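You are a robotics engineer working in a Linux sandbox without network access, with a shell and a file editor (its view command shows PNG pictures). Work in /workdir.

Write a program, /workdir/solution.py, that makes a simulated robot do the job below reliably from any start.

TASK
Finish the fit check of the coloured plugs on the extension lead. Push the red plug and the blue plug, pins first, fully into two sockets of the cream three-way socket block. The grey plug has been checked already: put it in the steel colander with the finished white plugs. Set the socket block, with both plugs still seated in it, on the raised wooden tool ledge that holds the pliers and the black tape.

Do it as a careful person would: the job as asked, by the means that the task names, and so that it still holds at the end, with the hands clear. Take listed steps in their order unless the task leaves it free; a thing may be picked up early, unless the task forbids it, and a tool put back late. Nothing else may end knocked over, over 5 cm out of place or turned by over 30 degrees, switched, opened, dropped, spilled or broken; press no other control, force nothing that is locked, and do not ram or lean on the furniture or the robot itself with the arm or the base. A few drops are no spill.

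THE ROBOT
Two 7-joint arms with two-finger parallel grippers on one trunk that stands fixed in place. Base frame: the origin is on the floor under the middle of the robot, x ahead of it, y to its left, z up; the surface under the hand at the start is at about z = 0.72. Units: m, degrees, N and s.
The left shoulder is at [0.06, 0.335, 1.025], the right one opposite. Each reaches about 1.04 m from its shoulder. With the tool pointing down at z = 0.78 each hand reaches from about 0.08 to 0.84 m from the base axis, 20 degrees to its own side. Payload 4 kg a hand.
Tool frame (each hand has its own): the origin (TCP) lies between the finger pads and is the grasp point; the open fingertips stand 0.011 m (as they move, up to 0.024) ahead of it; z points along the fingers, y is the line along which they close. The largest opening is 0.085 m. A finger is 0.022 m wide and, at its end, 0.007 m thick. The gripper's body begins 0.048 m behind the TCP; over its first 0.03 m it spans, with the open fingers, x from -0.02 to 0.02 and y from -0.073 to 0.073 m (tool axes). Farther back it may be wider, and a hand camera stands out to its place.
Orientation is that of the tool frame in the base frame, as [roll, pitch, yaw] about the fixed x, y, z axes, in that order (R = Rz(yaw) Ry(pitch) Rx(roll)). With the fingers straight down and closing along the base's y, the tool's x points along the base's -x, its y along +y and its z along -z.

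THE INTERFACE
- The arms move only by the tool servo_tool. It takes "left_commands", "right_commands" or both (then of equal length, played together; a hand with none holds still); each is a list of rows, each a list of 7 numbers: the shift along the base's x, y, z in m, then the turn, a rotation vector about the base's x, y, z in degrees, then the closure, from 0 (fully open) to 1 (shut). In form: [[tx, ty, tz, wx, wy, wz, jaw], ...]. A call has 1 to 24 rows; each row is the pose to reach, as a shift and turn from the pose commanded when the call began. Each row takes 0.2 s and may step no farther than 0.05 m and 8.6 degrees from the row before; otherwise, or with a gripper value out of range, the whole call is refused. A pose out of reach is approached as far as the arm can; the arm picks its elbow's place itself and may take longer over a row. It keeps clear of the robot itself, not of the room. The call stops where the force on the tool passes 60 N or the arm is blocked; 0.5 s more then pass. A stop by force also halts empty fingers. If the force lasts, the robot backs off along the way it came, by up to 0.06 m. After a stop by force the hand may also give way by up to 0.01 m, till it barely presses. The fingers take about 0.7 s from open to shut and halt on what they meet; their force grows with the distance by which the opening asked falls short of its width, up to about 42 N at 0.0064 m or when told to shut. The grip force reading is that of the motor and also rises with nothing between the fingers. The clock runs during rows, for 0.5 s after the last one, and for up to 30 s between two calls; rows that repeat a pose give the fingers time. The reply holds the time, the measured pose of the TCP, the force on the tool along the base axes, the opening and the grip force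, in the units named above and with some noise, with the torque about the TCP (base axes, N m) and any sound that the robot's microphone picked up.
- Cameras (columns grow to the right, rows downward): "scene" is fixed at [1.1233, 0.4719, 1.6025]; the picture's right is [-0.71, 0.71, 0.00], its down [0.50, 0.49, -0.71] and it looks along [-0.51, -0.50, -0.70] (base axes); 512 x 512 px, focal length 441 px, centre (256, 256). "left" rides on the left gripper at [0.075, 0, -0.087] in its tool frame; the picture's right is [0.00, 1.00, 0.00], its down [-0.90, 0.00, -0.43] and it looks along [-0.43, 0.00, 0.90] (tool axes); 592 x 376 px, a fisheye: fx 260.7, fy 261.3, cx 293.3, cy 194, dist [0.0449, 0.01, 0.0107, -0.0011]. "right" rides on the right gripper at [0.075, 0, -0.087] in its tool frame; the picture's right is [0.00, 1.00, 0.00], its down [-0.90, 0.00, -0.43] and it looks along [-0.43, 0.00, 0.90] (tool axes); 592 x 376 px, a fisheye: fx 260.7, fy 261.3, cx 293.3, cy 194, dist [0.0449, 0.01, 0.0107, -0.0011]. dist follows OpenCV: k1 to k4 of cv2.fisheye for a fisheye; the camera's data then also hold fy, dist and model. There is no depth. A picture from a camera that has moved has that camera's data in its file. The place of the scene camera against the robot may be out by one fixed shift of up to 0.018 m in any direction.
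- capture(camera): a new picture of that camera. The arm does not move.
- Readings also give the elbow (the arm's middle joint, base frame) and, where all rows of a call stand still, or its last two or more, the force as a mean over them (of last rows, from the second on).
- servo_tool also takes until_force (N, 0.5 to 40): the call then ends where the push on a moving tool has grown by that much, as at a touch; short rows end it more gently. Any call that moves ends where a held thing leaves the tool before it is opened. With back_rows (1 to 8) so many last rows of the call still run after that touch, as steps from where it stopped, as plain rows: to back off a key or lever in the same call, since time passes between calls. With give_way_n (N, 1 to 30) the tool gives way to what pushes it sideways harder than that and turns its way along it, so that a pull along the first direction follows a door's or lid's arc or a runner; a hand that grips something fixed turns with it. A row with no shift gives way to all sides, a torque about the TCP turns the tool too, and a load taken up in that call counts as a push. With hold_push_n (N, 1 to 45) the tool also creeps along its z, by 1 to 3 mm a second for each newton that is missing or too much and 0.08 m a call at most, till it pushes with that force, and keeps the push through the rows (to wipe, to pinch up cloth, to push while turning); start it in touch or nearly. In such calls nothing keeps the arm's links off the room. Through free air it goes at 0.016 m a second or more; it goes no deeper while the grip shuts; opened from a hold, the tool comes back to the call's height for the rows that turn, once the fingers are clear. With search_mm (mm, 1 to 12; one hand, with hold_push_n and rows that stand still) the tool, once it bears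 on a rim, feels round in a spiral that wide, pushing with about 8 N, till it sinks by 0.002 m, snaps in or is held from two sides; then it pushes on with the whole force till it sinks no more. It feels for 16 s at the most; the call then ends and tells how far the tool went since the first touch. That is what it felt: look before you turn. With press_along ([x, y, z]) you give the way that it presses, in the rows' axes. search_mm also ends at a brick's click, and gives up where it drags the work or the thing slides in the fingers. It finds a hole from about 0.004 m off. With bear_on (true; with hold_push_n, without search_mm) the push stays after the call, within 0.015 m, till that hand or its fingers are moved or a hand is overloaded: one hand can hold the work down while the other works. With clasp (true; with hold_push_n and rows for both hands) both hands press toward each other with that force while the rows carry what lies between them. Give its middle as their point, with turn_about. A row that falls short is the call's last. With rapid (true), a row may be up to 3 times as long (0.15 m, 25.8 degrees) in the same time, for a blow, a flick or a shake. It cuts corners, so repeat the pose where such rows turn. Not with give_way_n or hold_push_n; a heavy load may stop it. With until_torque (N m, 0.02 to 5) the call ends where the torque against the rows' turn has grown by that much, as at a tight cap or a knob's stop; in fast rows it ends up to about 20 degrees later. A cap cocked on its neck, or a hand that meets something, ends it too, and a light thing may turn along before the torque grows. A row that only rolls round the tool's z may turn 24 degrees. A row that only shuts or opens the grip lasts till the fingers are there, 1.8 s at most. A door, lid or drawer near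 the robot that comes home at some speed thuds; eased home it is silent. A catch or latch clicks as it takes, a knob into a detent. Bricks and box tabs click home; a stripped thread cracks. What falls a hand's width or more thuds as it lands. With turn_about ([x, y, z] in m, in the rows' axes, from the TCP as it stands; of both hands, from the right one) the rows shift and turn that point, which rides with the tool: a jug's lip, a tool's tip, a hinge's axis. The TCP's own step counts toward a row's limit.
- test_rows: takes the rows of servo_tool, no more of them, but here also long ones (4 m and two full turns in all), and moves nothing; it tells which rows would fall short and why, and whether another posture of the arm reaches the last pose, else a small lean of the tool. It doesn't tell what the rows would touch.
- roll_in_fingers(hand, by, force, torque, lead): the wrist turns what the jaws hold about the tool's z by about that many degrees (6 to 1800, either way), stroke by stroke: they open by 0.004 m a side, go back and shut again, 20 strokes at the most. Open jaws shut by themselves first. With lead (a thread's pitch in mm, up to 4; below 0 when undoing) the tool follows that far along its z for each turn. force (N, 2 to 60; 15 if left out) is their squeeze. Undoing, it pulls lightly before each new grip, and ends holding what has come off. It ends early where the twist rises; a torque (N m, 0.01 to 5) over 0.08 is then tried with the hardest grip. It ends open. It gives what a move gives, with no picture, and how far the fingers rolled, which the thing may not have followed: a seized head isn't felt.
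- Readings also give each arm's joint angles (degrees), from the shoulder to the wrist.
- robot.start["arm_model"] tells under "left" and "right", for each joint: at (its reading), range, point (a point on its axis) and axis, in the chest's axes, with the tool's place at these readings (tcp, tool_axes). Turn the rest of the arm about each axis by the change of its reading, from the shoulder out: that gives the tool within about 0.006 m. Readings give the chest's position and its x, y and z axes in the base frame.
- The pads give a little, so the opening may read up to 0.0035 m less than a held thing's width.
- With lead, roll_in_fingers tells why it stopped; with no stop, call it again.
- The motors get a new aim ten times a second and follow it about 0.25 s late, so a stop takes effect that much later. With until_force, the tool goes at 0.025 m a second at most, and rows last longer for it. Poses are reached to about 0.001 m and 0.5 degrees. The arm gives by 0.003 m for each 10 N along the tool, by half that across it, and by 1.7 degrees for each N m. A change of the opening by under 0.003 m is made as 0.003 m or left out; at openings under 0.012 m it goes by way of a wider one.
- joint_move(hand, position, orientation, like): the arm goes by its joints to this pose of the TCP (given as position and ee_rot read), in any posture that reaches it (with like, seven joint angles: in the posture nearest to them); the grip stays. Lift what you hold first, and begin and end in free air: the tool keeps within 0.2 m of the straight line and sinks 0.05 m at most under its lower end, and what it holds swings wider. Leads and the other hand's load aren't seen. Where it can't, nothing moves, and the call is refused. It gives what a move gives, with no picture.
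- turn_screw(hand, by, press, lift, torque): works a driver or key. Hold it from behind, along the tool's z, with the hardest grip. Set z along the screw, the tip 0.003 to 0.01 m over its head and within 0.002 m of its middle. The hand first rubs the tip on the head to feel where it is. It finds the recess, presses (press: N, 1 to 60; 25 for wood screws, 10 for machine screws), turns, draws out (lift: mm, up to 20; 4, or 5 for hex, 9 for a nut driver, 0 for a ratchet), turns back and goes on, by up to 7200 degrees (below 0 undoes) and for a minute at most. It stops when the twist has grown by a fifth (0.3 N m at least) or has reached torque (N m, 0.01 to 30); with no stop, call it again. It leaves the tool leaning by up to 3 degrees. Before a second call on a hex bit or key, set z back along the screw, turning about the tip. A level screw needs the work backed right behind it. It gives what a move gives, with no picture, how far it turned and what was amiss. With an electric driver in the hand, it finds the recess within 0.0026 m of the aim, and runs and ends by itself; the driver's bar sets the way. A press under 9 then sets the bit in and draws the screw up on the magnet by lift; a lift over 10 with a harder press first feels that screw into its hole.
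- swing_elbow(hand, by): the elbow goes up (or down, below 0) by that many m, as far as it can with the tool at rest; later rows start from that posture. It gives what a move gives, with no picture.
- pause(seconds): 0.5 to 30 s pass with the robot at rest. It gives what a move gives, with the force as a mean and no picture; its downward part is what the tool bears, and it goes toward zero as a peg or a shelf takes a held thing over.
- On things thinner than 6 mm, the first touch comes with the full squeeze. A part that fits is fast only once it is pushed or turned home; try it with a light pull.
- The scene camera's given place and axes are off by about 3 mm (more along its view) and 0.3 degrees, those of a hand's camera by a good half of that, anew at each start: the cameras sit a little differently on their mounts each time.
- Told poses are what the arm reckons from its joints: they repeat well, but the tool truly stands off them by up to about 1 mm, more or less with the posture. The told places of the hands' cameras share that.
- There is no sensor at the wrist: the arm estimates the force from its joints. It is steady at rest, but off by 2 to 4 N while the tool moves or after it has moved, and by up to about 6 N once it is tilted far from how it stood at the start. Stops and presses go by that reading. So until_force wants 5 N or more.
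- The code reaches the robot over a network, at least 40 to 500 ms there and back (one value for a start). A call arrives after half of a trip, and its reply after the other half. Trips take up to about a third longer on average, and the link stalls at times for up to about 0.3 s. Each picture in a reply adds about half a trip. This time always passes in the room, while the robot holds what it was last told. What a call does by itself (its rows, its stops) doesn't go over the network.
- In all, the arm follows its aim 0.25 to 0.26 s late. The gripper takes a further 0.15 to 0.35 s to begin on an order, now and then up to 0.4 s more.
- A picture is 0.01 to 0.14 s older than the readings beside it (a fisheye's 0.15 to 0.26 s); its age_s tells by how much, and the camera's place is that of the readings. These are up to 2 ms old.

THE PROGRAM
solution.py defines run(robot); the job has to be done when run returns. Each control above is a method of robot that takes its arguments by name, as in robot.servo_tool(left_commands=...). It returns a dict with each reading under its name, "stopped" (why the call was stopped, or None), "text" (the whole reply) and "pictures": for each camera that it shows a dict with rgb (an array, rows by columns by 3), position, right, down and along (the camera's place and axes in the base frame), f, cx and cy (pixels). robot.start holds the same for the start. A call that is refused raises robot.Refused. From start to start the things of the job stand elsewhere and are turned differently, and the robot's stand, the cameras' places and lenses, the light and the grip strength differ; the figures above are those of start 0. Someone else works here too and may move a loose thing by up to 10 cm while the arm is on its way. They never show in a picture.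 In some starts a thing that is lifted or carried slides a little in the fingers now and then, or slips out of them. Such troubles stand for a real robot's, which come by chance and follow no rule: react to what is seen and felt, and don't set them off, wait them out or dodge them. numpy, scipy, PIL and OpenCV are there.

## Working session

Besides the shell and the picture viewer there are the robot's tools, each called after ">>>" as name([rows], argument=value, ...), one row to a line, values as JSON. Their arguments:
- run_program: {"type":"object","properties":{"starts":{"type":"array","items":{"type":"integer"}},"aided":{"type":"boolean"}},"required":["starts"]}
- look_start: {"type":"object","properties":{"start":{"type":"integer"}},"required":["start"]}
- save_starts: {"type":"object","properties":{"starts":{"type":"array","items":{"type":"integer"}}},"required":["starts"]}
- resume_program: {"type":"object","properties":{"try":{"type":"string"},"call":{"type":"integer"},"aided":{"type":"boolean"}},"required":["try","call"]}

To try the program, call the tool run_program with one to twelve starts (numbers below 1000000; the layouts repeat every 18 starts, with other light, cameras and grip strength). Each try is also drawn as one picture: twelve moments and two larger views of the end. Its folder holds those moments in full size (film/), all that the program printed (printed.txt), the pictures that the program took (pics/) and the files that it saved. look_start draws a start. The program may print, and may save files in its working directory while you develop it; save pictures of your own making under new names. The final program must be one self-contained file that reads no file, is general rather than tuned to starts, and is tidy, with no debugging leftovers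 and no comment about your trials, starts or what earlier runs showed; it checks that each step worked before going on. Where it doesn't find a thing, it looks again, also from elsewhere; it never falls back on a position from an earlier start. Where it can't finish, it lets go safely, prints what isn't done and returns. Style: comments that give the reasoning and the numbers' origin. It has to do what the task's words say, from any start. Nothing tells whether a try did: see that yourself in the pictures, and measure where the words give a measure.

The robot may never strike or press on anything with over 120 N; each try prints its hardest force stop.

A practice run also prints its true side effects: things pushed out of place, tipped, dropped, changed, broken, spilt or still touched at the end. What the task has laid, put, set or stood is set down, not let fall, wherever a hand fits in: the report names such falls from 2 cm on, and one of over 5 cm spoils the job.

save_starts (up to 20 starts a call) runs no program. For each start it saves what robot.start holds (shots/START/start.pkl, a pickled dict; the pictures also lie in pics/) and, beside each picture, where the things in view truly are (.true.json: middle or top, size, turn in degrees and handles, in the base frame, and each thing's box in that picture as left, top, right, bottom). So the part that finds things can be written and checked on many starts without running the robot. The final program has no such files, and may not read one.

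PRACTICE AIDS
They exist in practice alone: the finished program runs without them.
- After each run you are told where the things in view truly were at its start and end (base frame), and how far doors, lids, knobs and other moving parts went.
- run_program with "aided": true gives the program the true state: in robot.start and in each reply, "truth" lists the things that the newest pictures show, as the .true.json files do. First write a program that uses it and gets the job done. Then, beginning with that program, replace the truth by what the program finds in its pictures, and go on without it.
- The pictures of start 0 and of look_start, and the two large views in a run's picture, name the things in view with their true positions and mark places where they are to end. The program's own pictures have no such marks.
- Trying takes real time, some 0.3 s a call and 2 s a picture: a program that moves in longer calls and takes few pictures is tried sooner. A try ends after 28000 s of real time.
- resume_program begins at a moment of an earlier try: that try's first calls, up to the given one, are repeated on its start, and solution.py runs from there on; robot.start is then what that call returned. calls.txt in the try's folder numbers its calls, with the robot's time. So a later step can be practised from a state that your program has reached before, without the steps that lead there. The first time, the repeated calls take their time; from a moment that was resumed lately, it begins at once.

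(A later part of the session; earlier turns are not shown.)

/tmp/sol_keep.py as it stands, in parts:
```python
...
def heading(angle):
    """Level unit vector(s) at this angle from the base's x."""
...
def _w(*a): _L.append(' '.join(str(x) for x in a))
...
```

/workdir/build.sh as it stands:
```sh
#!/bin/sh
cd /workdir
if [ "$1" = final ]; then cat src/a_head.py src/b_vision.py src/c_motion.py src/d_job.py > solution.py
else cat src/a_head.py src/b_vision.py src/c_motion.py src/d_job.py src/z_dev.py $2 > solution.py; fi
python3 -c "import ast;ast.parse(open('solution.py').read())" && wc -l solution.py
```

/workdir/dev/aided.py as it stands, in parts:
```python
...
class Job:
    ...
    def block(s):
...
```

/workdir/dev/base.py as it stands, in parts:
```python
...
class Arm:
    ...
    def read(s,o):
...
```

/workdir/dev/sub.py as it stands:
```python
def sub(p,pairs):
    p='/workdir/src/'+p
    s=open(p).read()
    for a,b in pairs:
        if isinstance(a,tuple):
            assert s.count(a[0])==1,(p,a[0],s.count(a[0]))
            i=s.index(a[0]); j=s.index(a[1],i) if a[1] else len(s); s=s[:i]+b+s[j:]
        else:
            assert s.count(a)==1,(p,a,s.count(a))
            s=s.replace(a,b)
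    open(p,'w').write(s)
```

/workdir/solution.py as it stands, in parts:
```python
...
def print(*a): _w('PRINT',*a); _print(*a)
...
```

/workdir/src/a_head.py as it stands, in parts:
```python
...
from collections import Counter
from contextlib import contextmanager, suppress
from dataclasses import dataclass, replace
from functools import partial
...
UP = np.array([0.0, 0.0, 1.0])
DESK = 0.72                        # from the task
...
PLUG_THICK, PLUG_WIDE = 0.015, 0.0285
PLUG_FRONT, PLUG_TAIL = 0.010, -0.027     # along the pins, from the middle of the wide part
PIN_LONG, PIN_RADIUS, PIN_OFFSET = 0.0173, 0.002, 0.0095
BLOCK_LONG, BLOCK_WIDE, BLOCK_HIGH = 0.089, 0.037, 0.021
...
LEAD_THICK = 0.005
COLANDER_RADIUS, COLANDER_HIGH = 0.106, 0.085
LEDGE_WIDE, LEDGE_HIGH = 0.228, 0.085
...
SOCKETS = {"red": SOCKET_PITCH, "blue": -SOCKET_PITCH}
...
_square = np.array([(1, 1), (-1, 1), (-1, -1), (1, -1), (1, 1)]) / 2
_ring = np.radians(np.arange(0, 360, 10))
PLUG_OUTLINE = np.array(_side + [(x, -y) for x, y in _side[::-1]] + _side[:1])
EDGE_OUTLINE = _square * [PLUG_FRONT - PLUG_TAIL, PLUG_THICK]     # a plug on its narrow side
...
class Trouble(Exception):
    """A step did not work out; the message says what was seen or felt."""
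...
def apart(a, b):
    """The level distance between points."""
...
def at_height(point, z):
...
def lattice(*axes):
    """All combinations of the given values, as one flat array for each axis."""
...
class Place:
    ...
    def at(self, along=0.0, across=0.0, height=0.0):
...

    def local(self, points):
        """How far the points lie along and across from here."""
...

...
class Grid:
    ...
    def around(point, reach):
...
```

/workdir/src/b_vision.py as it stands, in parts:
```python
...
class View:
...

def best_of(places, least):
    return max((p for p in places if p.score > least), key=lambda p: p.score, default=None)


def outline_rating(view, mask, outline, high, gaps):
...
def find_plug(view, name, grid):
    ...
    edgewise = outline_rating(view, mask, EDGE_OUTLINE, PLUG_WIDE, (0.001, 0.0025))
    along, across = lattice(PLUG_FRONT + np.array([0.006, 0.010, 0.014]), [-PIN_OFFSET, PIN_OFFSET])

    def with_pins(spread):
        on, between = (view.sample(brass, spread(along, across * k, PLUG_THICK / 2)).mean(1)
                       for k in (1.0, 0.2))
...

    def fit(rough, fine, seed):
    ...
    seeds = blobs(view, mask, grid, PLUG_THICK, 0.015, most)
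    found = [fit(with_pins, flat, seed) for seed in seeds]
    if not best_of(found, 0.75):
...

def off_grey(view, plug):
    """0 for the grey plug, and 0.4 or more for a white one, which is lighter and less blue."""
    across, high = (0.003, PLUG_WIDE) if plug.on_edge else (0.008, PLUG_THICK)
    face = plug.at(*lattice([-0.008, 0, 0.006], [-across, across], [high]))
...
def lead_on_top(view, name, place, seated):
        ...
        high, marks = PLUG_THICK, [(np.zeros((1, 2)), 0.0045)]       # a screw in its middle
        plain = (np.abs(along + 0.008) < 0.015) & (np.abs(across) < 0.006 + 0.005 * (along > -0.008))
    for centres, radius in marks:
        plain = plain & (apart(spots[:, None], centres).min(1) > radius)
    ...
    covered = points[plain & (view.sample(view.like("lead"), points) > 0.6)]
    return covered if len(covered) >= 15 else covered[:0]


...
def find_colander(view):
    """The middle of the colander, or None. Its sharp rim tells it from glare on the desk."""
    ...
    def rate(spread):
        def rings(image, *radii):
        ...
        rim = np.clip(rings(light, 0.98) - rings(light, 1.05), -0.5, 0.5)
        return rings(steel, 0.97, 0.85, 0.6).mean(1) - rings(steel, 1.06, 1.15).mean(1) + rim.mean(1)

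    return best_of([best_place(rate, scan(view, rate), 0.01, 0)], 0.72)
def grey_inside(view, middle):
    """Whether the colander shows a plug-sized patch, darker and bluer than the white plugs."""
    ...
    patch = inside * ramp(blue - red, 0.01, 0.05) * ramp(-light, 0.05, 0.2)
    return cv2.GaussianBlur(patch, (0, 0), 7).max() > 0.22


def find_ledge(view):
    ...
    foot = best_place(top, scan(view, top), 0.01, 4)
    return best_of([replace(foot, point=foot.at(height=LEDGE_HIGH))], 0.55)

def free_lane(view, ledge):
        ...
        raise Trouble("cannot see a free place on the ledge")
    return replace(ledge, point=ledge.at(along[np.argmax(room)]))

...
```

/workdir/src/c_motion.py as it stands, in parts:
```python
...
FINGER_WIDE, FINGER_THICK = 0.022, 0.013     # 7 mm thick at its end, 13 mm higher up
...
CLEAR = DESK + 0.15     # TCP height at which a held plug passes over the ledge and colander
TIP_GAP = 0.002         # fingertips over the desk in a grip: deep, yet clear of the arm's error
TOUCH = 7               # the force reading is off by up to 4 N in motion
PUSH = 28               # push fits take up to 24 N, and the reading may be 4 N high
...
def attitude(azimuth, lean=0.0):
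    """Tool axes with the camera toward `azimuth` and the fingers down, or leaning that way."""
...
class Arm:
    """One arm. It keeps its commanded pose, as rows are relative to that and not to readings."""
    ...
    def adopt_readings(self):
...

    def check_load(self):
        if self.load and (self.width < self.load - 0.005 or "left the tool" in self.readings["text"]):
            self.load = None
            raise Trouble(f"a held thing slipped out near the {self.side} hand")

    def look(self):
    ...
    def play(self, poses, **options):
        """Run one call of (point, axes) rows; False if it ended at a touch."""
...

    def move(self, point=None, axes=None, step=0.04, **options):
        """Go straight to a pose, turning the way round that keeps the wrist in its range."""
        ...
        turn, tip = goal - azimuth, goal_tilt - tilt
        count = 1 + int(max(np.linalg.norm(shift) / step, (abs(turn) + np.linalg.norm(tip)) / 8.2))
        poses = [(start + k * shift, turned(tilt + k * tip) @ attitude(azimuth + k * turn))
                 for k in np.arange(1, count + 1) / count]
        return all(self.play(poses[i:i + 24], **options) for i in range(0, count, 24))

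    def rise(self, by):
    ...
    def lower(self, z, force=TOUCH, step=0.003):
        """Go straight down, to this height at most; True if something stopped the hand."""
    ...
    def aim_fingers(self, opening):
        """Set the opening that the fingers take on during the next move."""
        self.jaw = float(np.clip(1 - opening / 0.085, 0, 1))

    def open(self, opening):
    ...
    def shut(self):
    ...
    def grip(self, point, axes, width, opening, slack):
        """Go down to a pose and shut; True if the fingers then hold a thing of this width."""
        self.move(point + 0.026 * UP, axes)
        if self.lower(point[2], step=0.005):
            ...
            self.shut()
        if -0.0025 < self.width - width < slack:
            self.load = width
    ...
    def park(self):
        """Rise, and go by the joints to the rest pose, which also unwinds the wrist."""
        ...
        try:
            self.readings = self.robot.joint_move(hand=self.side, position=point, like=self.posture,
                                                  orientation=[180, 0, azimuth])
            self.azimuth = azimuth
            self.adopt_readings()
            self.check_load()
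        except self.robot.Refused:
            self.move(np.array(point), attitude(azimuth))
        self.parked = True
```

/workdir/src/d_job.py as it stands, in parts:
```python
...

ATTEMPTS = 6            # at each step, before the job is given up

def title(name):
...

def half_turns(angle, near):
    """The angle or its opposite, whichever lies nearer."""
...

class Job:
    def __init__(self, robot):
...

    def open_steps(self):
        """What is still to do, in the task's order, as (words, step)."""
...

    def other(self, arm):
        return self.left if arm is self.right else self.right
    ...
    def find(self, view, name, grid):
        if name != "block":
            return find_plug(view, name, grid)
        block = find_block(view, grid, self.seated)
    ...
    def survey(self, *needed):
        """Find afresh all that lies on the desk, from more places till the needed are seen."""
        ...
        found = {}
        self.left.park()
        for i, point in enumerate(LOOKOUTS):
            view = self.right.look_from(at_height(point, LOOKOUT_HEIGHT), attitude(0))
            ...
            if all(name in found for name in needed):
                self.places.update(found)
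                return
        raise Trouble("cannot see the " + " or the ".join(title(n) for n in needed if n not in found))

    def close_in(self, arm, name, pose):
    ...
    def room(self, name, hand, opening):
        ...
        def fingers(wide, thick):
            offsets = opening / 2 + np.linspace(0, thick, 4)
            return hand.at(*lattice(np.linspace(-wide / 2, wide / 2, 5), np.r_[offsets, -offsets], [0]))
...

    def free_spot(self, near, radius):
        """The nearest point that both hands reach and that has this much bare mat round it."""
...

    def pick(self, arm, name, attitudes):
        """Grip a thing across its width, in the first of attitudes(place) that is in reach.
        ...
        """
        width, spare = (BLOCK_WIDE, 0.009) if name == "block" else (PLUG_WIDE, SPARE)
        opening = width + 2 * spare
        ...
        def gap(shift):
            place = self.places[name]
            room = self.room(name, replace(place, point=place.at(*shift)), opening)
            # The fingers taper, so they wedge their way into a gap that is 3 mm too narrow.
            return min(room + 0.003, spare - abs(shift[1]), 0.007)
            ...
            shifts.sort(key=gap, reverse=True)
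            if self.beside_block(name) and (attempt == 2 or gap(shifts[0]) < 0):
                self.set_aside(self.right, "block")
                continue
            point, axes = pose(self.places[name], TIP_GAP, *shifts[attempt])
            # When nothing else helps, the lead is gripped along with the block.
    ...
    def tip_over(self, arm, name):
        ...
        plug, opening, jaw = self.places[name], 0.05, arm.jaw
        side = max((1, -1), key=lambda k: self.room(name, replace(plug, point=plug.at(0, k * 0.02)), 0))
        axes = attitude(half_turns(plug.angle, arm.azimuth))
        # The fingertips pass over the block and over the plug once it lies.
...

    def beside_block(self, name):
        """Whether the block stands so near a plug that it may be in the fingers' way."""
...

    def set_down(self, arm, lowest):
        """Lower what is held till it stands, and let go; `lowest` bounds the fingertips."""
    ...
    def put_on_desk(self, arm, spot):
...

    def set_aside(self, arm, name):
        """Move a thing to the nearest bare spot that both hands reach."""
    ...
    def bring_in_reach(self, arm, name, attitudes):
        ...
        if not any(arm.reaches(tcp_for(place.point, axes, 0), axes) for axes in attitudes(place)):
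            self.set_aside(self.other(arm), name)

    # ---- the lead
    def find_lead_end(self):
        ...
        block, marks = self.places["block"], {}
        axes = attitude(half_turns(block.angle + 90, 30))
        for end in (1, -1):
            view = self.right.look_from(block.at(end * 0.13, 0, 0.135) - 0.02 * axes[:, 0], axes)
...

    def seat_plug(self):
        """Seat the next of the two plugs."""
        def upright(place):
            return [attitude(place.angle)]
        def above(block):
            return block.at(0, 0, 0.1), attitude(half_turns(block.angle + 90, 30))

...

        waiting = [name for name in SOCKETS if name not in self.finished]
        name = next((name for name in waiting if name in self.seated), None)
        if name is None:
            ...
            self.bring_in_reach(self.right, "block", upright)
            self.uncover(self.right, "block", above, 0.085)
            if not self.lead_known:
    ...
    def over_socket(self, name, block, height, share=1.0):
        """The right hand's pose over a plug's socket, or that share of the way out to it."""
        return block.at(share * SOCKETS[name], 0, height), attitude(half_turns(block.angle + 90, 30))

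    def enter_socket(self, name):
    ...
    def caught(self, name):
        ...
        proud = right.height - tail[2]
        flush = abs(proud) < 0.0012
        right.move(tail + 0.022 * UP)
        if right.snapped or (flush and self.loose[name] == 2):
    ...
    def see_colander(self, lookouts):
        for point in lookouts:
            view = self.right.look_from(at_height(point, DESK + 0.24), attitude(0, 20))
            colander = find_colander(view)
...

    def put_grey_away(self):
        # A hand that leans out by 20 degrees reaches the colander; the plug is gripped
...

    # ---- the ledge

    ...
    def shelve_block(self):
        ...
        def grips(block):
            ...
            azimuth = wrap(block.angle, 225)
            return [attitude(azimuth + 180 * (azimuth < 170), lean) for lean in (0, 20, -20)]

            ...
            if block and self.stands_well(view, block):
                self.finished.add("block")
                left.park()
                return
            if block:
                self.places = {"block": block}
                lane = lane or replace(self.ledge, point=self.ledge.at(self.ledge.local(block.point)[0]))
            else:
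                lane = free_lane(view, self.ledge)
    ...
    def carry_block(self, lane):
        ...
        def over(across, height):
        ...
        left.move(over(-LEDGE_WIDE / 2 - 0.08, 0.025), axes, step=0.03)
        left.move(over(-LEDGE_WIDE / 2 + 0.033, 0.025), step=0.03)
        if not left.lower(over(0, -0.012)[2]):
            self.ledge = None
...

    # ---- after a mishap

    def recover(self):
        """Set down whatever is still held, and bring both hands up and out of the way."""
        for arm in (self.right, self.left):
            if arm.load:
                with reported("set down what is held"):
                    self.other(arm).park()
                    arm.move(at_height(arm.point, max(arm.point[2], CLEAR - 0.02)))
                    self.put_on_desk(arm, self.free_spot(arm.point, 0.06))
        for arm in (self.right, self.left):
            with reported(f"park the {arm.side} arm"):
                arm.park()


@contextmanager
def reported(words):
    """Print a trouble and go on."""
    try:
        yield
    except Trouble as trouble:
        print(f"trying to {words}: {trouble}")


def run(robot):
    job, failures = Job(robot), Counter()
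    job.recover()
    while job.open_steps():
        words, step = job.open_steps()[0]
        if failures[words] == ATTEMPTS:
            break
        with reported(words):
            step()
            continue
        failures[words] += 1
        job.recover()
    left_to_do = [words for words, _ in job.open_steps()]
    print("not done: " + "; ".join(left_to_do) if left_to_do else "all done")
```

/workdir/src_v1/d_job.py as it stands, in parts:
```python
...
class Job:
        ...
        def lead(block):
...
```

View /tmp/m.png

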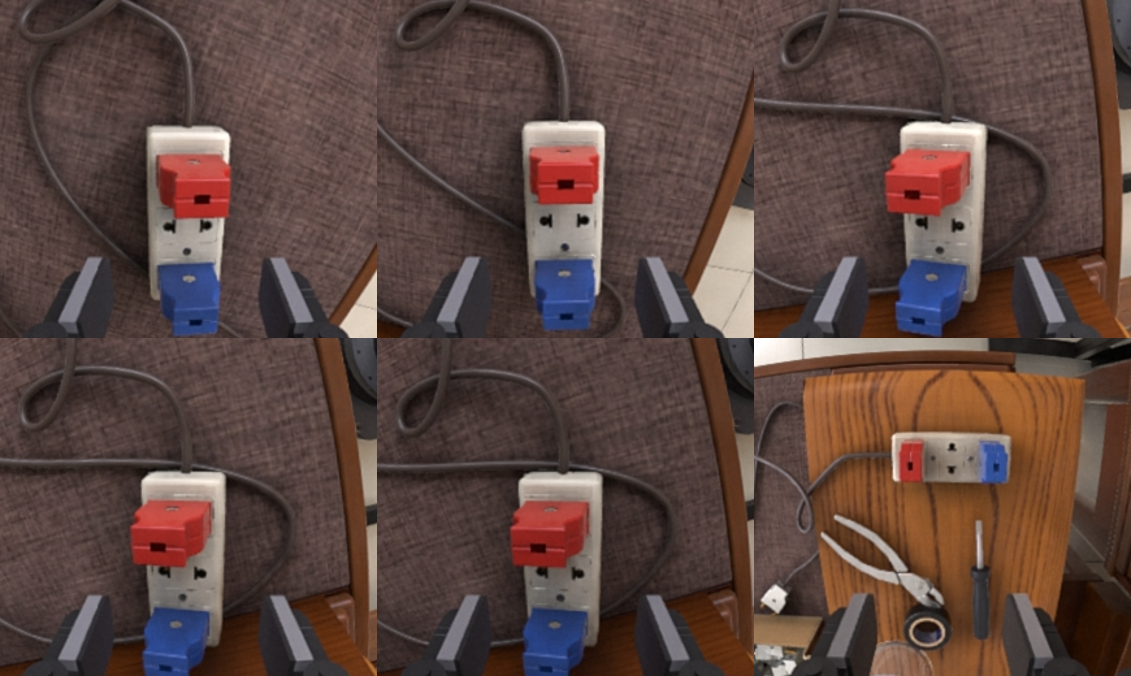

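```bash
cd /workdir && cp -r src src_v3 && cat > /tmp/e.py <<'EOF'
exec(open('/workdir/dev/sub.py').read())
sub('a_head.py',[
("from contextlib import contextmanager, suppress\n","from contextlib import suppress\n"),
("""_ring = np.radians(np.arange(0, 360, 10))
""","""_ring = np.radians(np.arange(0, 360, 10))
"""),
])
sub('b_vision.py',[
("""def best_of(places, least):
""",'''def best_of(places, least):
    """The best place rated above `least`, or None. A perfect fit of one cue rates 1, and
    each finder's limit lies between what its thing and what the clutter round it rates."""
'''),
("""    along, across = lattice(PLUG_FRONT + np.array([0.006, 0.010, 0.014]), [-PIN_OFFSET, PIN_OFFSET])

    def with_pins(spread):
""","""    along, across = lattice(PLUG_FRONT + np.linspace(0.006, 0.014, 3), [-PIN_OFFSET, PIN_OFFSET])

    def with_pins(spread):      # the outline alone hardly tells the front from the tail
"""),
(("    found = [fit(with_pins, flat, seed) for seed in seeds]","\n\ndef off_grey"),
"""    lying = best_of([fit(with_pins, flat, seed) for seed in seeds], least)
    if lying and lying.score > 0.75:
        return lying
    return best_of([fit(edgewise, edgewise, seed) for seed in seeds], 0.8) or lying
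"""),
("""        plain = (np.abs(along + 0.008) < 0.015) & (np.abs(across) < 0.006 + 0.005 * (along > -0.008))
""","""        half_wide = np.where(along > -0.008, 0.011, 0.006)           # 3 mm within its outline
        plain = (np.abs(along + 0.008) < 0.015) & (np.abs(across) < half_wide)
"""),
("    return covered if len(covered) >= 15 else covered[:0]\n","    return covered if len(covered) >= 15 else covered[:0]      # under 15 mm2 is a speck\n"),
("""        return rings(steel, 0.97, 0.85, 0.6).mean(1) - rings(steel, 1.06, 1.15).mean(1) + rim.mean(1)
""","""        bowl, around = rings(steel, 0.97, 0.85, 0.6), rings(steel, 1.06, 1.15)
        return bowl.mean(1) - around.mean(1) + rim.mean(1)
"""),
("    return cv2.GaussianBlur(patch, (0, 0), 7).max() > 0.22\n","    return cv2.GaussianBlur(patch, (0, 0), 7).max() > 0.2       # the plug 0.3 or more, steel 0.1\n"),
])
sub('c_motion.py',[
("""    def check_load(self):
        if self.load and (self.width < self.load - 0.005 or "left the tool" in self.readings["text"]):
            self.load = None
""","""    def check_load(self):
        lost = "left the tool" in self.readings["text"]
        if self.load and (lost or self.width < self.load - 0.005):     # the pads give 3.5 mm
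            self.load = None
"""),
("""        count = 1 + int(max(np.linalg.norm(shift) / step, (abs(turn) + np.linalg.norm(tip)) / 8.2))
""","""        swing = abs(turn) + np.linalg.norm(tip)
        count = 1 + int(max(np.linalg.norm(shift) / step, swing / ROW_TURN))
"""),
("step=0.04, **options):","step=ROW_SHIFT, **options):"),
("""        return all(self.play(poses[i:i + 24], **options) for i in range(0, count, 24))
""","""        return all(self.play(poses[i:i + ROWS], **options) for i in range(0, count, ROWS))
"""),
("""TOUCH = 7  ""","""ROWS, ROW_SHIFT, ROW_TURN = 24, 0.04, 8.2    # for one call, within the interface's limits
FULL_OPENING = 0.085
TOUCH = 7  """),
("np.clip(1 - opening / 0.085, 0, 1)","np.clip(1 - opening / FULL_OPENING, 0, 1)"),
(("""        self.move(point + 0.026 * UP, axes)""","        if -0.0025 < self.width"),
"""        self.move(point + (BLOCK_HIGH + 0.005) * UP, axes)
        if self.lower(point[2], step=0.005):
            if self.height > point[2] + LEAD_THICK + 0.001:
                return False
            self.rise(0.0015)       # a finger only stood on the lead
        if self.shut() > width + 0.002:     # the lead is caught too, so grip just above it
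            self.open(opening)
            self.move(point + (LEAD_THICK + 0.0005 - TIP_GAP) * UP)
            self.shut()
"""),
(("        try:\n            self.readings = self.robot.joint_move(",None),
"""        try:
            self.readings = self.robot.joint_move(hand=self.side, position=point,
                                                  orientation=[180, 0, azimuth], like=self.posture)
        except self.robot.Refused:
            self.move(np.array(point), attitude(azimuth))
        else:
            self.azimuth = azimuth
            self.adopt_readings()
            self.check_load()
            if self.readings["stopped"]:
                raise Trouble(f"the {self.side} arm was stopped: {self.readings['stopped']}")
        self.parked = True

"""),
])
sub('d_job.py',[
("ATTEMPTS = 6            #","ATTEMPTS = 8            #"),
('''def half_turns(angle, near):''','''def footprint(name):
    """Length and width of a thing about its place; a plug's pins reach as far as its tail."""
    return (BLOCK_LONG, BLOCK_WIDE) if name == "block" else (-2 * PLUG_TAIL, PLUG_WIDE)


def half_turns(angle, near):'''),
(("    def open_steps(self):","    def other(self, arm):"),""),
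("""        raise Trouble("cannot see the " + " or the ".join(title(n) for n in needed if n not in found))
""","""        missing = [title(name) for name in needed if name not in found]
        raise Trouble("cannot see the " + " or the ".join(missing))
"""),
(("            offsets = opening / 2 + np.linspace(0, thick, 4)","    def free_spot"),
'''            along, across = np.linspace(-wide, wide, 5) / 2, opening / 2 + np.linspace(0, thick, 4)
            return hand.at(*lattice(along, np.r_[across, -across], [0]))

        low = fingers(FINGER_WIDE, FINGER_THICK)
        high = fingers(0.04, 0.03)      # the knuckles, level with the tail of a seated plug
        gaps = [place.gap(low, *footprint(other))
                for other, place in self.places.items() if other != name]
        if name != "block":
            gaps += [self.places["block"].shifted(SOCKETS[plug]).gap(high, PLUG_THICK, PLUG_WIDE)
                     for plug in self.seated]
        return min(gaps, default=np.inf)

    def neighbour(self, name):
        """The thing of the job, if any, that stands near enough to be in the fingers' way."""
        gaps = {other: place.gap(self.places[name].point, *footprint(other))
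                for other, place in self.places.items() if other not in (name, "green")}
        return min((other for other in gaps if gaps[other] < 0.04), key=gaps.get, default=None)

'''),
(("    def pick(self, arm, name, attitudes):","        width, spare ="),
'''    def pick(self, arm, name, attitudes, clear_way=True):
        """Grip a thing across its width, in the first of attitudes(place) that is in reach.

        With clear_way, a neighbour that leaves no room for the fingers is moved first.
        Returns by how much the grip is higher than usual.
        """
'''),
("""            place = self.places[name]
            room = self.room(name, replace(place, point=place.at(*shift)), opening)
""","""            room = self.room(name, self.places[name].shifted(*shift), opening)
"""),
("""            if self.beside_block(name) and (attempt == 2 or gap(shifts[0]) < 0):
                self.set_aside(self.right, "block")
                continue
""","""            neighbour = self.neighbour(name)
            if clear_way and neighbour and (attempt == 2 or gap(shifts[0]) < 0):
                self.set_aside(neighbour, clear_way=False)
                clear_way = False
                continue
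"""),
("""        side = max((1, -1), key=lambda k: self.room(name, replace(plug, point=plug.at(0, k * 0.02)), 0))
""","""        side = max((1, -1), key=lambda k: self.room(name, plug.shifted(0, k * 0.02), 0))
"""),
(("    def beside_block(self, name):","    def set_down("),""),
(("    def set_aside(self, arm, name):","        if name != \"block\":\n            arm.move(at_height(arm.point, CLEAR - 0.03))"),
'''    def set_aside(self, name, clear_way=True):
        """Move a thing, with the nearer hand, to the nearest bare spot that both hands reach."""
        point = self.places[name].point
        arm = min((self.left, self.right), key=lambda arm: apart(arm.shoulder, point))
        spot = self.free_spot(point, footprint(name)[0] / 2 + 0.017)
        self.pick(arm, name, lambda at: [attitude(half_turns(at.angle, arm.middle))], clear_way)
'''),
("            self.set_aside(self.other(arm), name)\n","            self.set_aside(name)\n"),
(('''    def seat_plug(self):''','''        def upright(place):'''),
'''    def seat_plugs(self):
        while waiting := [name for name in SOCKETS if name not in self.finished]:
            self.seat_next(waiting)

    def seat_next(self, waiting):
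'''),
("""        waiting = [name for name in SOCKETS if name not in self.finished]
        name = next(""","""        name = next("""),
('above, 0.085)','above, FULL_OPENING)'),
("""        return block.at(share * SOCKETS[name], 0, height), attitude(half_turns(block.angle + 90, 30))
""","""        return block.at(share * SOCKETS[name], 0, height), athwart(block)
"""),
("block.at(0, 0, 0.1), attitude(half_turns(block.angle + 90, 30))","block.at(0, 0, 0.1), athwart(block)"),
("        axes = attitude(half_turns(block.angle + 90, 30))\n","        axes = athwart(block)\n"),
('''class Job:''','''def athwart(block):
    """Axes of the right hand that close along the block, as on a plug standing in it."""
    return attitude(half_turns(block.angle + 90, 30))


class Job:'''),
("        flush = abs(proud) < 0.0012\n","        flush = -0.004 < proud < 0.002      # the arm gives a little under the push\n"),
(("    def put_grey_away(self):","    # ---- the ledge"),
'''    def hover_over_colander(self, middle, height):
        """Follow the colander till it is seen where expected; returns its middle and the view."""
        for _ in range(3):
            expected = middle
            self.right.move(at_height(expected - [0.02, 0, 0], height), attitude(0, 20))
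            view = self.right.look()
            seen = find_colander(view)
            middle = seen.point if seen else self.see_colander([expected - [0.06, 0, 0]])
            if seen and apart(middle, expected) < 0.015:
                return middle, view
        raise Trouble("cannot get a steady look at the colander")

    def put_grey_away(self):
        # A hand that leans out by 20 degrees reaches the colander; the plug is gripped
        # with the same lean, so that it is level again when it is set down.
        def leaning(plug):
            return [attitude(half_turns(plug.angle, 0), 20)]

        right = self.right
        middle = self.see_colander([(0.68, -0.2), (0.72, -0.38), (0.66, -0.05)])
        try:
            self.survey("grey")
        except Trouble:     # it may have slipped out of the fingers over the colander
            middle, view = self.hover_over_colander(middle, CLEAR + 0.02)
            if not grey_inside(view, middle):
                raise
        else:
            self.bring_in_reach(right, "grey", leaning)
            self.pick(right, "grey", leaning)
            right.move(at_height(right.point, CLEAR))
            middle, _ = self.hover_over_colander(middle, CLEAR + 0.01)
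            right.move(at_height(right.point, DESK + COLANDER_HIGH))
            self.set_down(right, DESK - 0.003)
            spot = right.point
            right.move(at_height(spot, CLEAR + 0.02))
            seen = find_colander(right.look())
            if seen and apart(seen.point, spot) > COLANDER_RADIUS - 0.03:
                raise Trouble("the colander was no longer under the grey plug")
        self.finished.add("grey")

'''),
("""                self.finished.add("block")
                left.park()
""","""                left.park()
"""),
("""                lane = lane or replace(self.ledge, point=self.ledge.at(self.ledge.local(block.point)[0]))
""","""                lane = lane or self.ledge.shifted(self.ledge.local(block.point)[0])
"""),
("""        left.move(over(-LEDGE_WIDE / 2 + 0.033, 0.025), step=0.03)
""","""        left.move(over(-LEDGE_WIDE / 2 + 0.033, 0.025))
"""),
(("    # ---- after a mishap",None),
'''    # ---- after a mishap

    def let_go(self, arm):
        """Open fingers that are shut on what stays where it is, such as the lead."""
        if arm.jaw == 1 and not arm.load:
            arm.open(arm.width + 0.012)

    def unload(self, arm):
        if arm.load:
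            self.other(arm).park()
            arm.move(at_height(arm.point, max(arm.point[2], CLEAR - 0.02)))
            self.put_on_desk(arm, self.free_spot(arm.point, 0.06))

    def recover(self):
        """Set down whatever is still held, and bring both hands up and out of the way."""
        for action in (self.let_go, self.unload, Arm.park):
            for arm in (self.right, self.left):
                try:
                    action(arm)
                except Trouble as trouble:
                    print(f"clearing the {arm.side} hand: {trouble}")

    def attempt(self, words, step):
        """Try a step, from where things then stand, till it works; False if it never does."""
        for _ in range(ATTEMPTS):
            try:
                step()
                return True
            except Trouble as trouble:
                print(f"trying to {words}: {trouble}")
                self.recover()
        return False


def run(robot):
    job = Job(robot)
    steps = [("seat the red and blue plugs", job.seat_plugs),
             ("put the grey plug in the colander", job.put_grey_away),
             ("set the socket block on the ledge", job.shelve_block)]
    for i, (words, step) in enumerate(steps):
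        if not job.attempt(words, step):
            print("not done: " + "; ".join(words for words, _ in steps[i:]))
            return
    print("all done")
'''),
])
sub('a_head.py',[
("    def local(self, points):","""    def shifted(self, *where):
        return replace(self, point=self.at(*where))

    def local(self, points):"""),
])
sub('b_vision.py',[
("[replace(foot, point=foot.at(height=LEDGE_HIGH))]","[foot.shifted(0, 0, LEDGE_HIGH)]"),
("replace(ledge, point=ledge.at(along[np.argmax(room)]))","ledge.shifted(along[np.argmax(room)])"),
])
EOF
python3 /tmp/e.py && ./build.sh final && awk 'length>100{print FILENAME": "FNR": "length}' solution.py; grep -n "def pick" -B60 src/d_job.py | sed -n 1,10p >/dev/null; grep -n "recover\|park()" src/d_job.py
```

```text
1305 solution.py
74:        self.left.park()
101:                self.other(arm).park()
165:            self.other(arm).park()
334:            left.park()
478:        self.right.park()
505:                left.park()
546:            self.other(arm).park()
550:    def recover(self):
567:                self.recover()
```

```bash
cd /workdir && cat > /tmp/e.py <<'EOF'
exec(open('/workdir/dev/sub.py').read())
sub('d_job.py',[
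("""    def seat_plugs(self):
""","""    def seat_plugs(self):
        self.right.park()       # into a posture from which its wrist can turn either way
"""),
("""                self.places.update(found)
""","""                known = self.places | found
                self.places = {name: known[name] for name in names if name in known}
"""),
(("    def put_grey_away(self):","    # ---- the ledge"),
'''    def put_grey_away(self):
        middle = self.see_colander([(0.68, -0.2), (0.72, -0.38), (0.66, -0.05)])
        try:
            self.survey("grey")
        except Trouble:     # it may have slipped out of the fingers over the colander
            middle, view = self.hover_over_colander(middle, CLEAR + 0.02)
            if not grey_inside(view, middle):
                raise
        else:
            self.carry_grey(middle)
        self.finished.add("grey")

    def carry_grey(self, middle):
        """Lower the grey plug into the colander till the white plugs bear it."""
        def leaning(plug):      # gripped with the lean that it is set down with, it lands level
            return [attitude(half_turns(plug.angle, 0), LEAN)]

        right = self.right
        self.bring_in_reach(right, "grey", leaning)
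        self.pick(right, "grey", leaning)
        right.move(at_height(right.point, CLEAR))
        self.hover_over_colander(middle, CLEAR + 0.01)
        right.move(at_height(right.point, DESK + COLANDER_HIGH))
        self.set_down(right, DESK - 0.003)
        spot = right.point
        right.move(at_height(spot, CLEAR + 0.02))
        seen = find_colander(right.look())
        if seen and apart(seen.point, spot) > COLANDER_RADIUS - 0.03:
            raise Trouble("the colander was no longer under the grey plug")

'''),
("at_height(point, DESK + 0.24), attitude(0, 20))","at_height(point, DESK + 0.24), attitude(0, LEAN))"),
("at_height(expected - [0.02, 0, 0], height), attitude(0, 20))","at_height(expected - [0.02, 0, 0], height), attitude(0, LEAN))"),
("for lean in (0, 20, -20)]","for lean in (0, LEAN, -LEAN)]"),
("ATTEMPTS = 8 ","LEAN = 20               # leaning out so adds 0.1 m of reach, enough for the colander\nATTEMPTS = 8 "),
])
EOF
python3 /tmp/e.py && ./build.sh final && awk 'length>100{print FILENAME": "FNR": "length}' solution.py
cat > dev/unused.py <<'EOF'
import ast,re,sys
src=open('/workdir/solution.py').read(); t=ast.parse(src)
names=set()
for n in ast.walk(t):
    if isinstance(n,(ast.FunctionDef,ast.ClassDef)): names.add(n.name)
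    if isinstance(n,ast.Name) and isinstance(n.ctx,ast.Store): names.add(n.id)
    if isinstance(n,ast.Attribute) and isinstance(n.ctx,ast.Store): names.add(n.attr)
    if isinstance(n,ast.alias): names.add(n.asname or n.name)
loads={n.id for n in ast.walk(t) if isinstance(n,ast.Name) and isinstance(n.ctx,ast.Load)}|{n.attr for n in ast.walk(t) if isinstance(n,ast.Attribute) and isinstance(n.ctx,ast.Load)}
print('unused',sorted(names-loads))
import builtins
args={a.arg for n in ast.walk(t) if isinstance(n,ast.arguments) for a in n.args+n.kwonlyargs+[x for x in (n.vararg,n.kwarg) if x]}|{n.name for n in ast.walk(t) if isinstance(n,ast.ExceptHandler)}
print('undefined',sorted({n.id for n in ast.walk(t) if isinstance(n,ast.Name) and isinstance(n.ctx,ast.Load)}-names-args-set(dir(builtins))))
meth={n.attr for n in ast.walk(t) if isinstance(n,ast.Attribute) and isinstance(n.value,ast.Name) and n.value.id in('self','arm','left','right','job')}
print('attrs',sorted(meth-names))
EOF
python3 dev/unused.py; cat dev/slip.py | head -3 | cut -c1-50; grep -n "move<\|put_grey" runs/022_start22/log.txt | cut -c1-90 | tail -22
```

```text
1310 solution.py
unused ['_', '__init__', 'run']
undefined []
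attrs []

_POS={0: [0.614, -0.169], 1: [0.489, -0.186], 2: [
def play(self,poses,**o):
185:129 PIC 20 right look_from<survey<put_grey_away
191:131 PIC 21 right look_from<see_colander<put_grey_away
201:138 261.9 R put_grey_away [0.541, -0.2996, 0.8692] w 0.0283 f -0.9 
202:139 264.6 R put_grey_away [0.7536, -0.1938, 0.8798] w 0.0283 f 0.6 
203:140 PIC 23 right put_grey_away
206:141 266.1 R put_grey_away [0.753, -0.1936, 0.805] w 0.0283 f 0.6 
207:142 269.9 R lower<set_down<put_grey_away [0.7537, -0.1944, 0.7688] w 0.0283 f 1.8  TOU
208:143 272.3 R open<set_down<put_grey_away [0.7537, -0.1944, 0.7688] w 0.0391 f 1.1 
209:144 273.8 R put_grey_away [0.7525, -0.1945, 0.8895] w 0.0391 f -1.2 
210:145 PIC 24 right put_grey_away
```

```bash
cd /workdir && python3 dev/mkslip.py 4:carry_grey:2:right 3:hover_over_colander:1:right 13:enter_socket:1:right 9:hand_over:3:left && cat > dev/shift.py <<'EOF'

_rng=np.random.default_rng(5); _sv=Job.survey; _sc=Job.see_colander; _left=[3,1]
def _off():
    return 0.1*heading(_rng.uniform(0,360))
def _survey(self,*needed):
    _sv(self,*needed)
    if _LAY[0] in _S or not _left[0]: return
    _left[0]-=1
    for n in needed:
        p=self.places[n]; o=_off()
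        while p.point[0]+o[0]>0.64 or p.point[1]+o[1]>0.1: o=_off()
        p.point=p.point+o; p.angle+=_rng.uniform(-30,30); _w('PRINT INJECT shift',n,np.round(o,2))
def _see(self,l):
    m=_sc(self,l)
    if _LAY[0] in _S or not _left[1]: return m
    _left[1]-=1; o=_off(); o[0]=-abs(o[0]); _w('PRINT INJECT shift colander',np.round(o,2)); return m+o
Job.survey=_survey; Job.see_colander=_see
EOF
./build.sh dev "dev/slip.py dev/shift.py"
```

```text
1390 solution.py
```

>>> run_program(starts=[22,3,67,63,24,25], aided=true)

```text
start 22: the program ran to its end; ended at 256 s after 138 calls; force stops 0; side effects: spare was dropped, not set down; grey plug was let fall 11 cm into its place; picture: runs/025_start22/film.png
truly, at the start (base frame, m): red plug middle [0.5, 0.025, 0.727], turned -90.0 degrees; three-way socket block middle [0.546, -0.175, 0.73], turned -17.0 degrees; blue plug middle [0.5, -0.075, 0.727], turned -90.0 degrees; grey plug middle [0.55, -0.3, 0.727], turned -90.0 degrees; steel colander middle [0.775, -0.194, 0.763], turned -117.0 degrees; tool ledge top [0.6, 0.275, 0.805], turned -90.0 degrees; pliers handle middle [0.597, 0.244, 0.81], turned to 0.0 degrees (shut 0.0, open 36.0); steel pliers middle [0.602, 0.232, 0.809], turned -90.0 degrees; green plug middle [0.53, -0.45, 0.727], turned -90.0 degrees; insulating tape roll middle [0.664, 0.271, 0.814], turned -70.0 degrees; glass cup middle [0.716, 0.239, 0.839], turned -90.0 degrees; black screwdriver middle [0.616, 0.32, 0.814], turned 95.0 degrees; extension cord middle [0.453, 0.007, 0.677]; plug cover middle [0.683, 0.07, 0.731], turned 48.0 degrees; lead plug middle [0.683, 0.07, 0.724], turned 48.0 degrees; white plug middle [0.737, 0.07, 0.761], turned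 172.0 degrees
truly, at the end (base frame, m): red plug middle [0.504, 0.248, 0.836], turned 179.0 degrees; three-way socket block middle [0.504, 0.276, 0.815], turned -1.0 degrees; blue plug middle [0.505, 0.304, 0.836], turned 179.0 degrees; grey plug middle [0.752, -0.196, 0.739], turned 151.0 degrees; steel colander middle [0.775, -0.194, 0.763], turned -117.0 degrees; tool ledge top [0.6, 0.275, 0.805], turned -90.0 degrees; black screwdriver middle [0.616, 0.32, 0.814], turned 95.0 degrees; green plug middle [0.53, -0.45, 0.727], turned -90.0 degrees; pliers handle middle [0.597, 0.244, 0.81], turned to 0.0 degrees (shut 0.0, open 36.0); steel pliers middle [0.602, 0.232, 0.809], turned -90.0 degrees; insulating tape roll middle [0.664, 0.271, 0.814], turned -70.0 degrees; glass cup middle [0.716, 0.239, 0.839], turned -90.0 degrees; orange tester screwdriver middle [0.66, -0.484, 0.726], turned 0.0 degrees
truly, parts that move: pliers handle turns from 0 (shut) to 36 (open) degrees: 0 at the start, 0 to 0 on the way, 0 at the end; right box flap turns from 0 (shut) to 212 (open) degrees: 212 at the start, 212 to 212 on the way, 212 at the end; left box flap turns from 0 (shut) to 204 (open) degrees: 204 at the start, 204 to 204 on the way, 204 at the end
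trying to put the grey plug in the colander: a held thing slipped out near the right hand
all done

start 3: the program ran to its end; ended at 247 s after 140 calls; force stops 0; side effects: none; picture: runs/025_start3/film.png
truly, at the start (base frame, m): red plug middle [0.55, 0.025, 0.727], turned -90.0 degrees; three-way socket block middle [0.588, -0.166, 0.73], turned -9.0 degrees; blue plug middle [0.55, -0.075, 0.727], turned -90.0 degrees; grey plug middle [0.6, -0.3, 0.727], turned -90.0 degrees; steel colander middle [0.825, -0.194, 0.763], turned -117.0 degrees; tool ledge top [0.65, 0.275, 0.805], turned -90.0 degrees; green plug middle [0.58, -0.45, 0.727], turned -90.0 degrees; pliers handle middle [0.647, 0.244, 0.81], turned to 0.0 degrees (shut 0.0, open 36.0); steel pliers middle [0.652, 0.232, 0.809], turned -90.0 degrees; orange tester screwdriver middle [0.71, -0.484, 0.726], turned 0.0 degrees; white plug middle [0.797, -0.25, 0.737], turned 85.0 degrees; insulating tape roll middle [0.714, 0.271, 0.814], turned -70.0 degrees; black screwdriver middle [0.666, 0.32, 0.814], turned 95.0 degrees; white plug middle [0.778, -0.209, 0.733], turned -151.0 degrees; white plug middle [0.772, -0.171, 0.74], turned 161.0 degrees; glass cup middle [0.766, 0.239, 0.839], turned -90.0 degrees
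truly, at the end (base frame, m): red plug middle [0.555, 0.248, 0.836], turned -179.0 degrees; three-way socket block middle [0.554, 0.276, 0.815], turned 1.0 degrees; blue plug middle [0.555, 0.304, 0.836], turned -179.0 degrees; grey plug middle [0.804, -0.194, 0.74], turned -97.0 degrees; steel colander middle [0.825, -0.194, 0.763], turned -117.0 degrees; tool ledge top [0.65, 0.275, 0.805], turned -90.0 degrees; black screwdriver middle [0.666, 0.32, 0.814], turned 95.0 degrees; green plug middle [0.58, -0.45, 0.727], turned -90.0 degrees; pliers handle middle [0.647, 0.244, 0.81], turned to 0.0 degrees (shut 0.0, open 36.0); steel pliers middle [0.652, 0.232, 0.809], turned -90.0 degrees; insulating tape roll middle [0.714, 0.271, 0.814], turned -70.0 degrees; orange tester screwdriver middle [0.71, -0.484, 0.726], turned 0.0 degrees; glass cup middle [0.766, 0.239, 0.839], turned -90.0 degrees
truly, parts that move: pliers handle turns from 0 (shut) to 36 (open) degrees: 0 at the start, 0 to 0 on the way, 0 at the end; right box flap turns from 0 (shut) to 212 (open) degrees: 212 at the start, 212 to 212 on the way, 212 at the end; left box flap turns from 0 (shut) to 204 (open) degrees: 204 at the start, 204 to 204 on the way, 204 at the end
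trying to put the grey plug in the colander: a held thing slipped out near the right hand
all done

start 67: the program ran to its end; ended at 464 s after 279 calls; force stops 0; side effects: colander was pushed out of place; picture: runs/025_start67/film.png
truly, at the start (base frame, m): red plug middle [0.45, 0.025, 0.727], turned -90.0 degrees; three-way socket block middle [0.522, -0.196, 0.73], turned -167.0 degrees; blue plug middle [0.45, -0.075, 0.727], turned -90.0 degrees; grey plug middle [0.5, -0.3, 0.727], turned -90.0 degrees; steel colander middle [0.725, -0.194, 0.763], turned -117.0 degrees; tool ledge top [0.55, 0.275, 0.805], turned -90.0 degrees; steel pliers middle [0.552, 0.232, 0.809], turned -90.0 degrees; pliers handle middle [0.547, 0.244, 0.81], turned to 0.0 degrees (shut 0.0, open 36.0); insulating tape roll middle [0.614, 0.271, 0.814], turned -70.0 degrees; glass cup middle [0.666, 0.239, 0.839], turned -90.0 degrees; black screwdriver middle [0.566, 0.32, 0.814], turned 95.0 degrees; plug cover middle [0.633, 0.07, 0.731], turned 48.0 degrees; white plug middle [0.687, 0.07, 0.761], turned 172.0 degrees; lead plug middle [0.633, 0.07, 0.724], turned 48.0 degrees; extension cord middle [0.418, 0.08, 0.675]; white plug middle [0.689, 0.026, 0.746], turned 1.0 degrees
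truly, at the end (base frame, m): red plug middle [0.458, 0.246, 0.836], turned 0.0 degrees; three-way socket block middle [0.458, 0.274, 0.815], turned 0.0 degrees; blue plug middle [0.457, 0.301, 0.836], turned 0.0 degrees; grey plug middle [0.78, -0.28, 0.752], turned -153.0 degrees; steel colander middle [0.761, -0.274, 0.763], turned -167.0 degrees; tool ledge top [0.55, 0.275, 0.805], turned -90.0 degrees; black screwdriver middle [0.566, 0.32, 0.814], turned 95.0 degrees; pliers handle middle [0.547, 0.244, 0.81], turned to 0.0 degrees (shut 0.0, open 36.0); green plug middle [0.48, -0.45, 0.727], turned -90.0 degrees; steel pliers middle [0.552, 0.232, 0.809], turned -90.0 degrees; insulating tape roll middle [0.614, 0.271, 0.814], turned -70.0 degrees; glass cup middle [0.666, 0.239, 0.839], turned -90.0 degrees; orange tester screwdriver middle [0.61, -0.484, 0.726], turned 0.0 degrees; white plug middle [0.699, -0.314, 0.743], turned -111.0 degrees; white plug middle [0.691, -0.28, 0.741], turned 17.0 degrees; extension cord middle [0.41, 0.109, 0.686]
truly, parts that move: pliers handle turns from 0 (shut) to 36 (open) degrees: 0 at the start, 0 to 0 on the way, 0 at the end; right box flap turns from 0 (shut) to 212 (open) degrees: 212 at the start, 212 to 212 on the way, 212 at the end; left box flap turns from 0 (shut) to 204 (open) degrees: 204 at the start, 204 to 204 on the way, 204 at the end
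trying to seat the red and blue plugs: a held thing slipped out near the right hand
trying to seat the red and blue plugs: cannot get a steady look at the red plug
trying to seat the red and blue plugs: the red plug is out of the left hand's reach
all done

start 63: the program ran to its end; ended at 286 s after 152 calls; force stops 0; side effects: none; picture: runs/025_start63/film.png
truly, at the start (base frame, m): red plug middle [0.45, 0.025, 0.727], turned -90.0 degrees; three-way socket block middle [0.488, -0.199, 0.73], turned -177.0 degrees; blue plug middle [0.45, -0.075, 0.727], turned -90.0 degrees; grey plug middle [0.5, -0.3, 0.727], turned -90.0 degrees; steel colander middle [0.725, -0.194, 0.763], turned -117.0 degrees; tool ledge top [0.55, 0.275, 0.805], turned -90.0 degrees; steel pliers middle [0.552, 0.232, 0.809], turned -90.0 degrees; pliers handle middle [0.547, 0.244, 0.81], turned to 0.0 degrees (shut 0.0, open 36.0); insulating tape roll middle [0.614, 0.271, 0.814], turned -70.0 degrees; glass cup middle [0.666, 0.239, 0.839], turned -90.0 degrees; black screwdriver middle [0.566, 0.32, 0.814], turned 95.0 degrees; plug cover middle [0.633, 0.07, 0.731], turned 48.0 degrees; extension cord middle [0.416, 0.08, 0.675]; lead plug middle [0.633, 0.07, 0.724], turned 48.0 degrees; white plug middle [0.687, 0.07, 0.761], turned 172.0 degrees; white plug middle [0.689, 0.026, 0.746], turned 1.0 degrees
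truly, at the end (base frame, m): red plug middle [0.46, 0.251, 0.836], turned 0.0 degrees; three-way socket block middle [0.46, 0.279, 0.815], turned 0.0 degrees; blue plug middle [0.46, 0.307, 0.836], turned 0.0 degrees; grey plug middle [0.713, -0.194, 0.743], turned -96.0 degrees; steel colander middle [0.725, -0.194, 0.763], turned -117.0 degrees; tool ledge top [0.55, 0.275, 0.805], turned -90.0 degrees; black screwdriver middle [0.566, 0.32, 0.814], turned 95.0 degrees; pliers handle middle [0.547, 0.244, 0.81], turned to 0.0 degrees (shut 0.0, open 36.0); green plug middle [0.48, -0.45, 0.727], turned -90.0 degrees; steel pliers middle [0.552, 0.232, 0.809], turned -90.0 degrees; insulating tape roll middle [0.614, 0.271, 0.814], turned -70.0 degrees; glass cup middle [0.666, 0.239, 0.839], turned -90.0 degrees; orange tester screwdriver middle [0.61, -0.484, 0.726], turned 0.0 degrees; white plug middle [0.697, -0.25, 0.737], turned 85.0 degrees; extension cord middle [0.411, 0.111, 0.685]
truly, parts that move: pliers handle turns from 0 (shut) to 36 (open) degrees: 0 at the start, 0 to 0 on the way, 0 at the end; right box flap turns from 0 (shut) to 212 (open) degrees: 212 at the start, 212 to 212 on the way, 212 at the end; left box flap turns from 0 (shut) to 204 (open) degrees: 204 at the start, 204 to 204 on the way, 204 at the end
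trying to seat the red and blue plugs: the right hand did not get hold of the plug
clearing the left hand: a held thing slipped out near the left hand
all done

start 24: the program ran to its end; ended at 260 s after 157 calls; force stops 0; side effects: none; picture: runs/025_start24/film.png
truly, at the start (base frame, m): red plug middle [0.55, 0.025, 0.727], turned -90.0 degrees; three-way socket block middle [0.605, -0.204, 0.73], turned -150.0 degrees; blue plug middle [0.55, -0.075, 0.727], turned -90.0 degrees; grey plug middle [0.6, -0.3, 0.727], turned -90.0 degrees; steel colander middle [0.825, -0.194, 0.763], turned -117.0 degrees; tool ledge top [0.65, 0.275, 0.805], turned -90.0 degrees; pliers handle middle [0.647, 0.244, 0.81], turned to 0.0 degrees (shut 0.0, open 36.0); steel pliers middle [0.652, 0.232, 0.809], turned -90.0 degrees; insulating tape roll middle [0.714, 0.271, 0.814], turned -70.0 degrees; black screwdriver middle [0.666, 0.32, 0.814], turned 95.0 degrees; glass cup middle [0.766, 0.239, 0.839], turned -90.0 degrees; extension cord middle [0.516, 0.072, 0.678]; plug cover middle [0.733, 0.07, 0.731], turned 48.0 degrees; lead plug middle [0.733, 0.07, 0.724], turned 48.0 degrees; white plug middle [0.787, 0.07, 0.761], turned 172.0 degrees; green plug middle [0.58, -0.45, 0.727], turned -90.0 degrees
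truly, at the end (base frame, m): red plug middle [0.556, 0.245, 0.836], turned -1.0 degrees; three-way socket block middle [0.556, 0.273, 0.815], turned -1.0 degrees; blue plug middle [0.556, 0.301, 0.836], turned -1.0 degrees; grey plug middle [0.809, -0.197, 0.743], turned -94.0 degrees; steel colander middle [0.825, -0.194, 0.763], turned -117.0 degrees; tool ledge top [0.65, 0.275, 0.805], turned -90.0 degrees; black screwdriver middle [0.666, 0.32, 0.814], turned 95.0 degrees; green plug middle [0.58, -0.45, 0.727], turned -90.0 degrees; pliers handle middle [0.647, 0.244, 0.81], turned to 0.0 degrees (shut 0.0, open 36.0); steel pliers middle [0.652, 0.232, 0.809], turned -90.0 degrees; insulating tape roll middle [0.714, 0.271, 0.814], turned -70.0 degrees; orange tester screwdriver middle [0.71, -0.484, 0.726], turned 0.0 degrees; glass cup middle [0.766, 0.239, 0.839], turned -90.0 degrees; extension cord middle [0.509, 0.105, 0.686]
truly, parts that move: pliers handle turns from 0 (shut) to 36 (open) degrees: 0 at the start, 0 to 0 on the way, 0 at the end; right box flap turns from 0 (shut) to 212 (open) degrees: 212 at the start, 212 to 212 on the way, 212 at the end; left box flap turns from 0 (shut) to 204 (open) degrees: 204 at the start, 204 to 204 on the way, 204 at the end
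all done

start 25: the program ran to its end; ended at 253 s after 149 calls; force stops 0; side effects: none; picture: runs/025_start25/film.png
truly, at the start (base frame, m): red plug middle [0.5, 0.075, 0.727], turned -90.0 degrees; three-way socket block middle [0.536, -0.134, 0.73], turned 44.0 degrees; blue plug middle [0.5, -0.025, 0.727], turned -90.0 degrees; grey plug middle [0.55, -0.25, 0.727], turned -90.0 degrees; steel colander middle [0.775, -0.144, 0.763], turned -117.0 degrees; tool ledge top [0.6, 0.325, 0.805], turned -90.0 degrees; pliers handle middle [0.597, 0.294, 0.81], turned to 0.0 degrees (shut 0.0, open 36.0); steel pliers middle [0.602, 0.282, 0.809], turned -90.0 degrees; insulating tape roll middle [0.664, 0.321, 0.814], turned -70.0 degrees; black screwdriver middle [0.616, 0.37, 0.814], turned 95.0 degrees; glass cup middle [0.716, 0.289, 0.839], turned -90.0 degrees; extension cord middle [0.486, 0.082, 0.697]; plug cover middle [0.683, 0.12, 0.731], turned 48.0 degrees; lead plug middle [0.683, 0.12, 0.724], turned 48.0 degrees; white plug middle [0.737, 0.12, 0.761], turned 172.0 degrees; left box flap middle [0.797, 0.199, 0.79], turned to 204.0 degrees (shut 0.0, open 204.0)
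truly, at the end (base frame, m): red plug middle [0.509, 0.292, 0.836], turned -178.0 degrees; three-way socket block middle [0.508, 0.32, 0.815], turned 2.0 degrees; blue plug middle [0.507, 0.348, 0.836], turned -178.0 degrees; grey plug middle [0.755, -0.145, 0.75], turned -98.0 degrees; steel colander middle [0.775, -0.144, 0.763], turned -117.0 degrees; tool ledge top [0.6, 0.325, 0.805], turned -90.0 degrees; black screwdriver middle [0.616, 0.37, 0.814], turned 95.0 degrees; pliers handle middle [0.597, 0.294, 0.81], turned to 0.0 degrees (shut 0.0, open 36.0); steel pliers middle [0.602, 0.282, 0.809], turned -90.0 degrees; insulating tape roll middle [0.664, 0.321, 0.814], turned -70.0 degrees; green plug middle [0.53, -0.4, 0.727], turned -90.0 degrees; glass cup middle [0.716, 0.289, 0.839], turned -90.0 degrees; orange tester screwdriver middle [0.66, -0.434, 0.726], turned 0.0 degrees; extension cord middle [0.483, 0.141, 0.71]
truly, parts that move: pliers handle turns from 0 (shut) to 36 (open) degrees: 0 at the start, 0 to 0 on the way, 0 at the end; left box flap turns from 0 (shut) to 204 (open) degrees: 204 at the start, 204 to 204 on the way, 204 at the end; right box flap turns from 0 (shut) to 212 (open) degrees: 212 at the start, 212 to 212 on the way, 212 at the end
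all done
```

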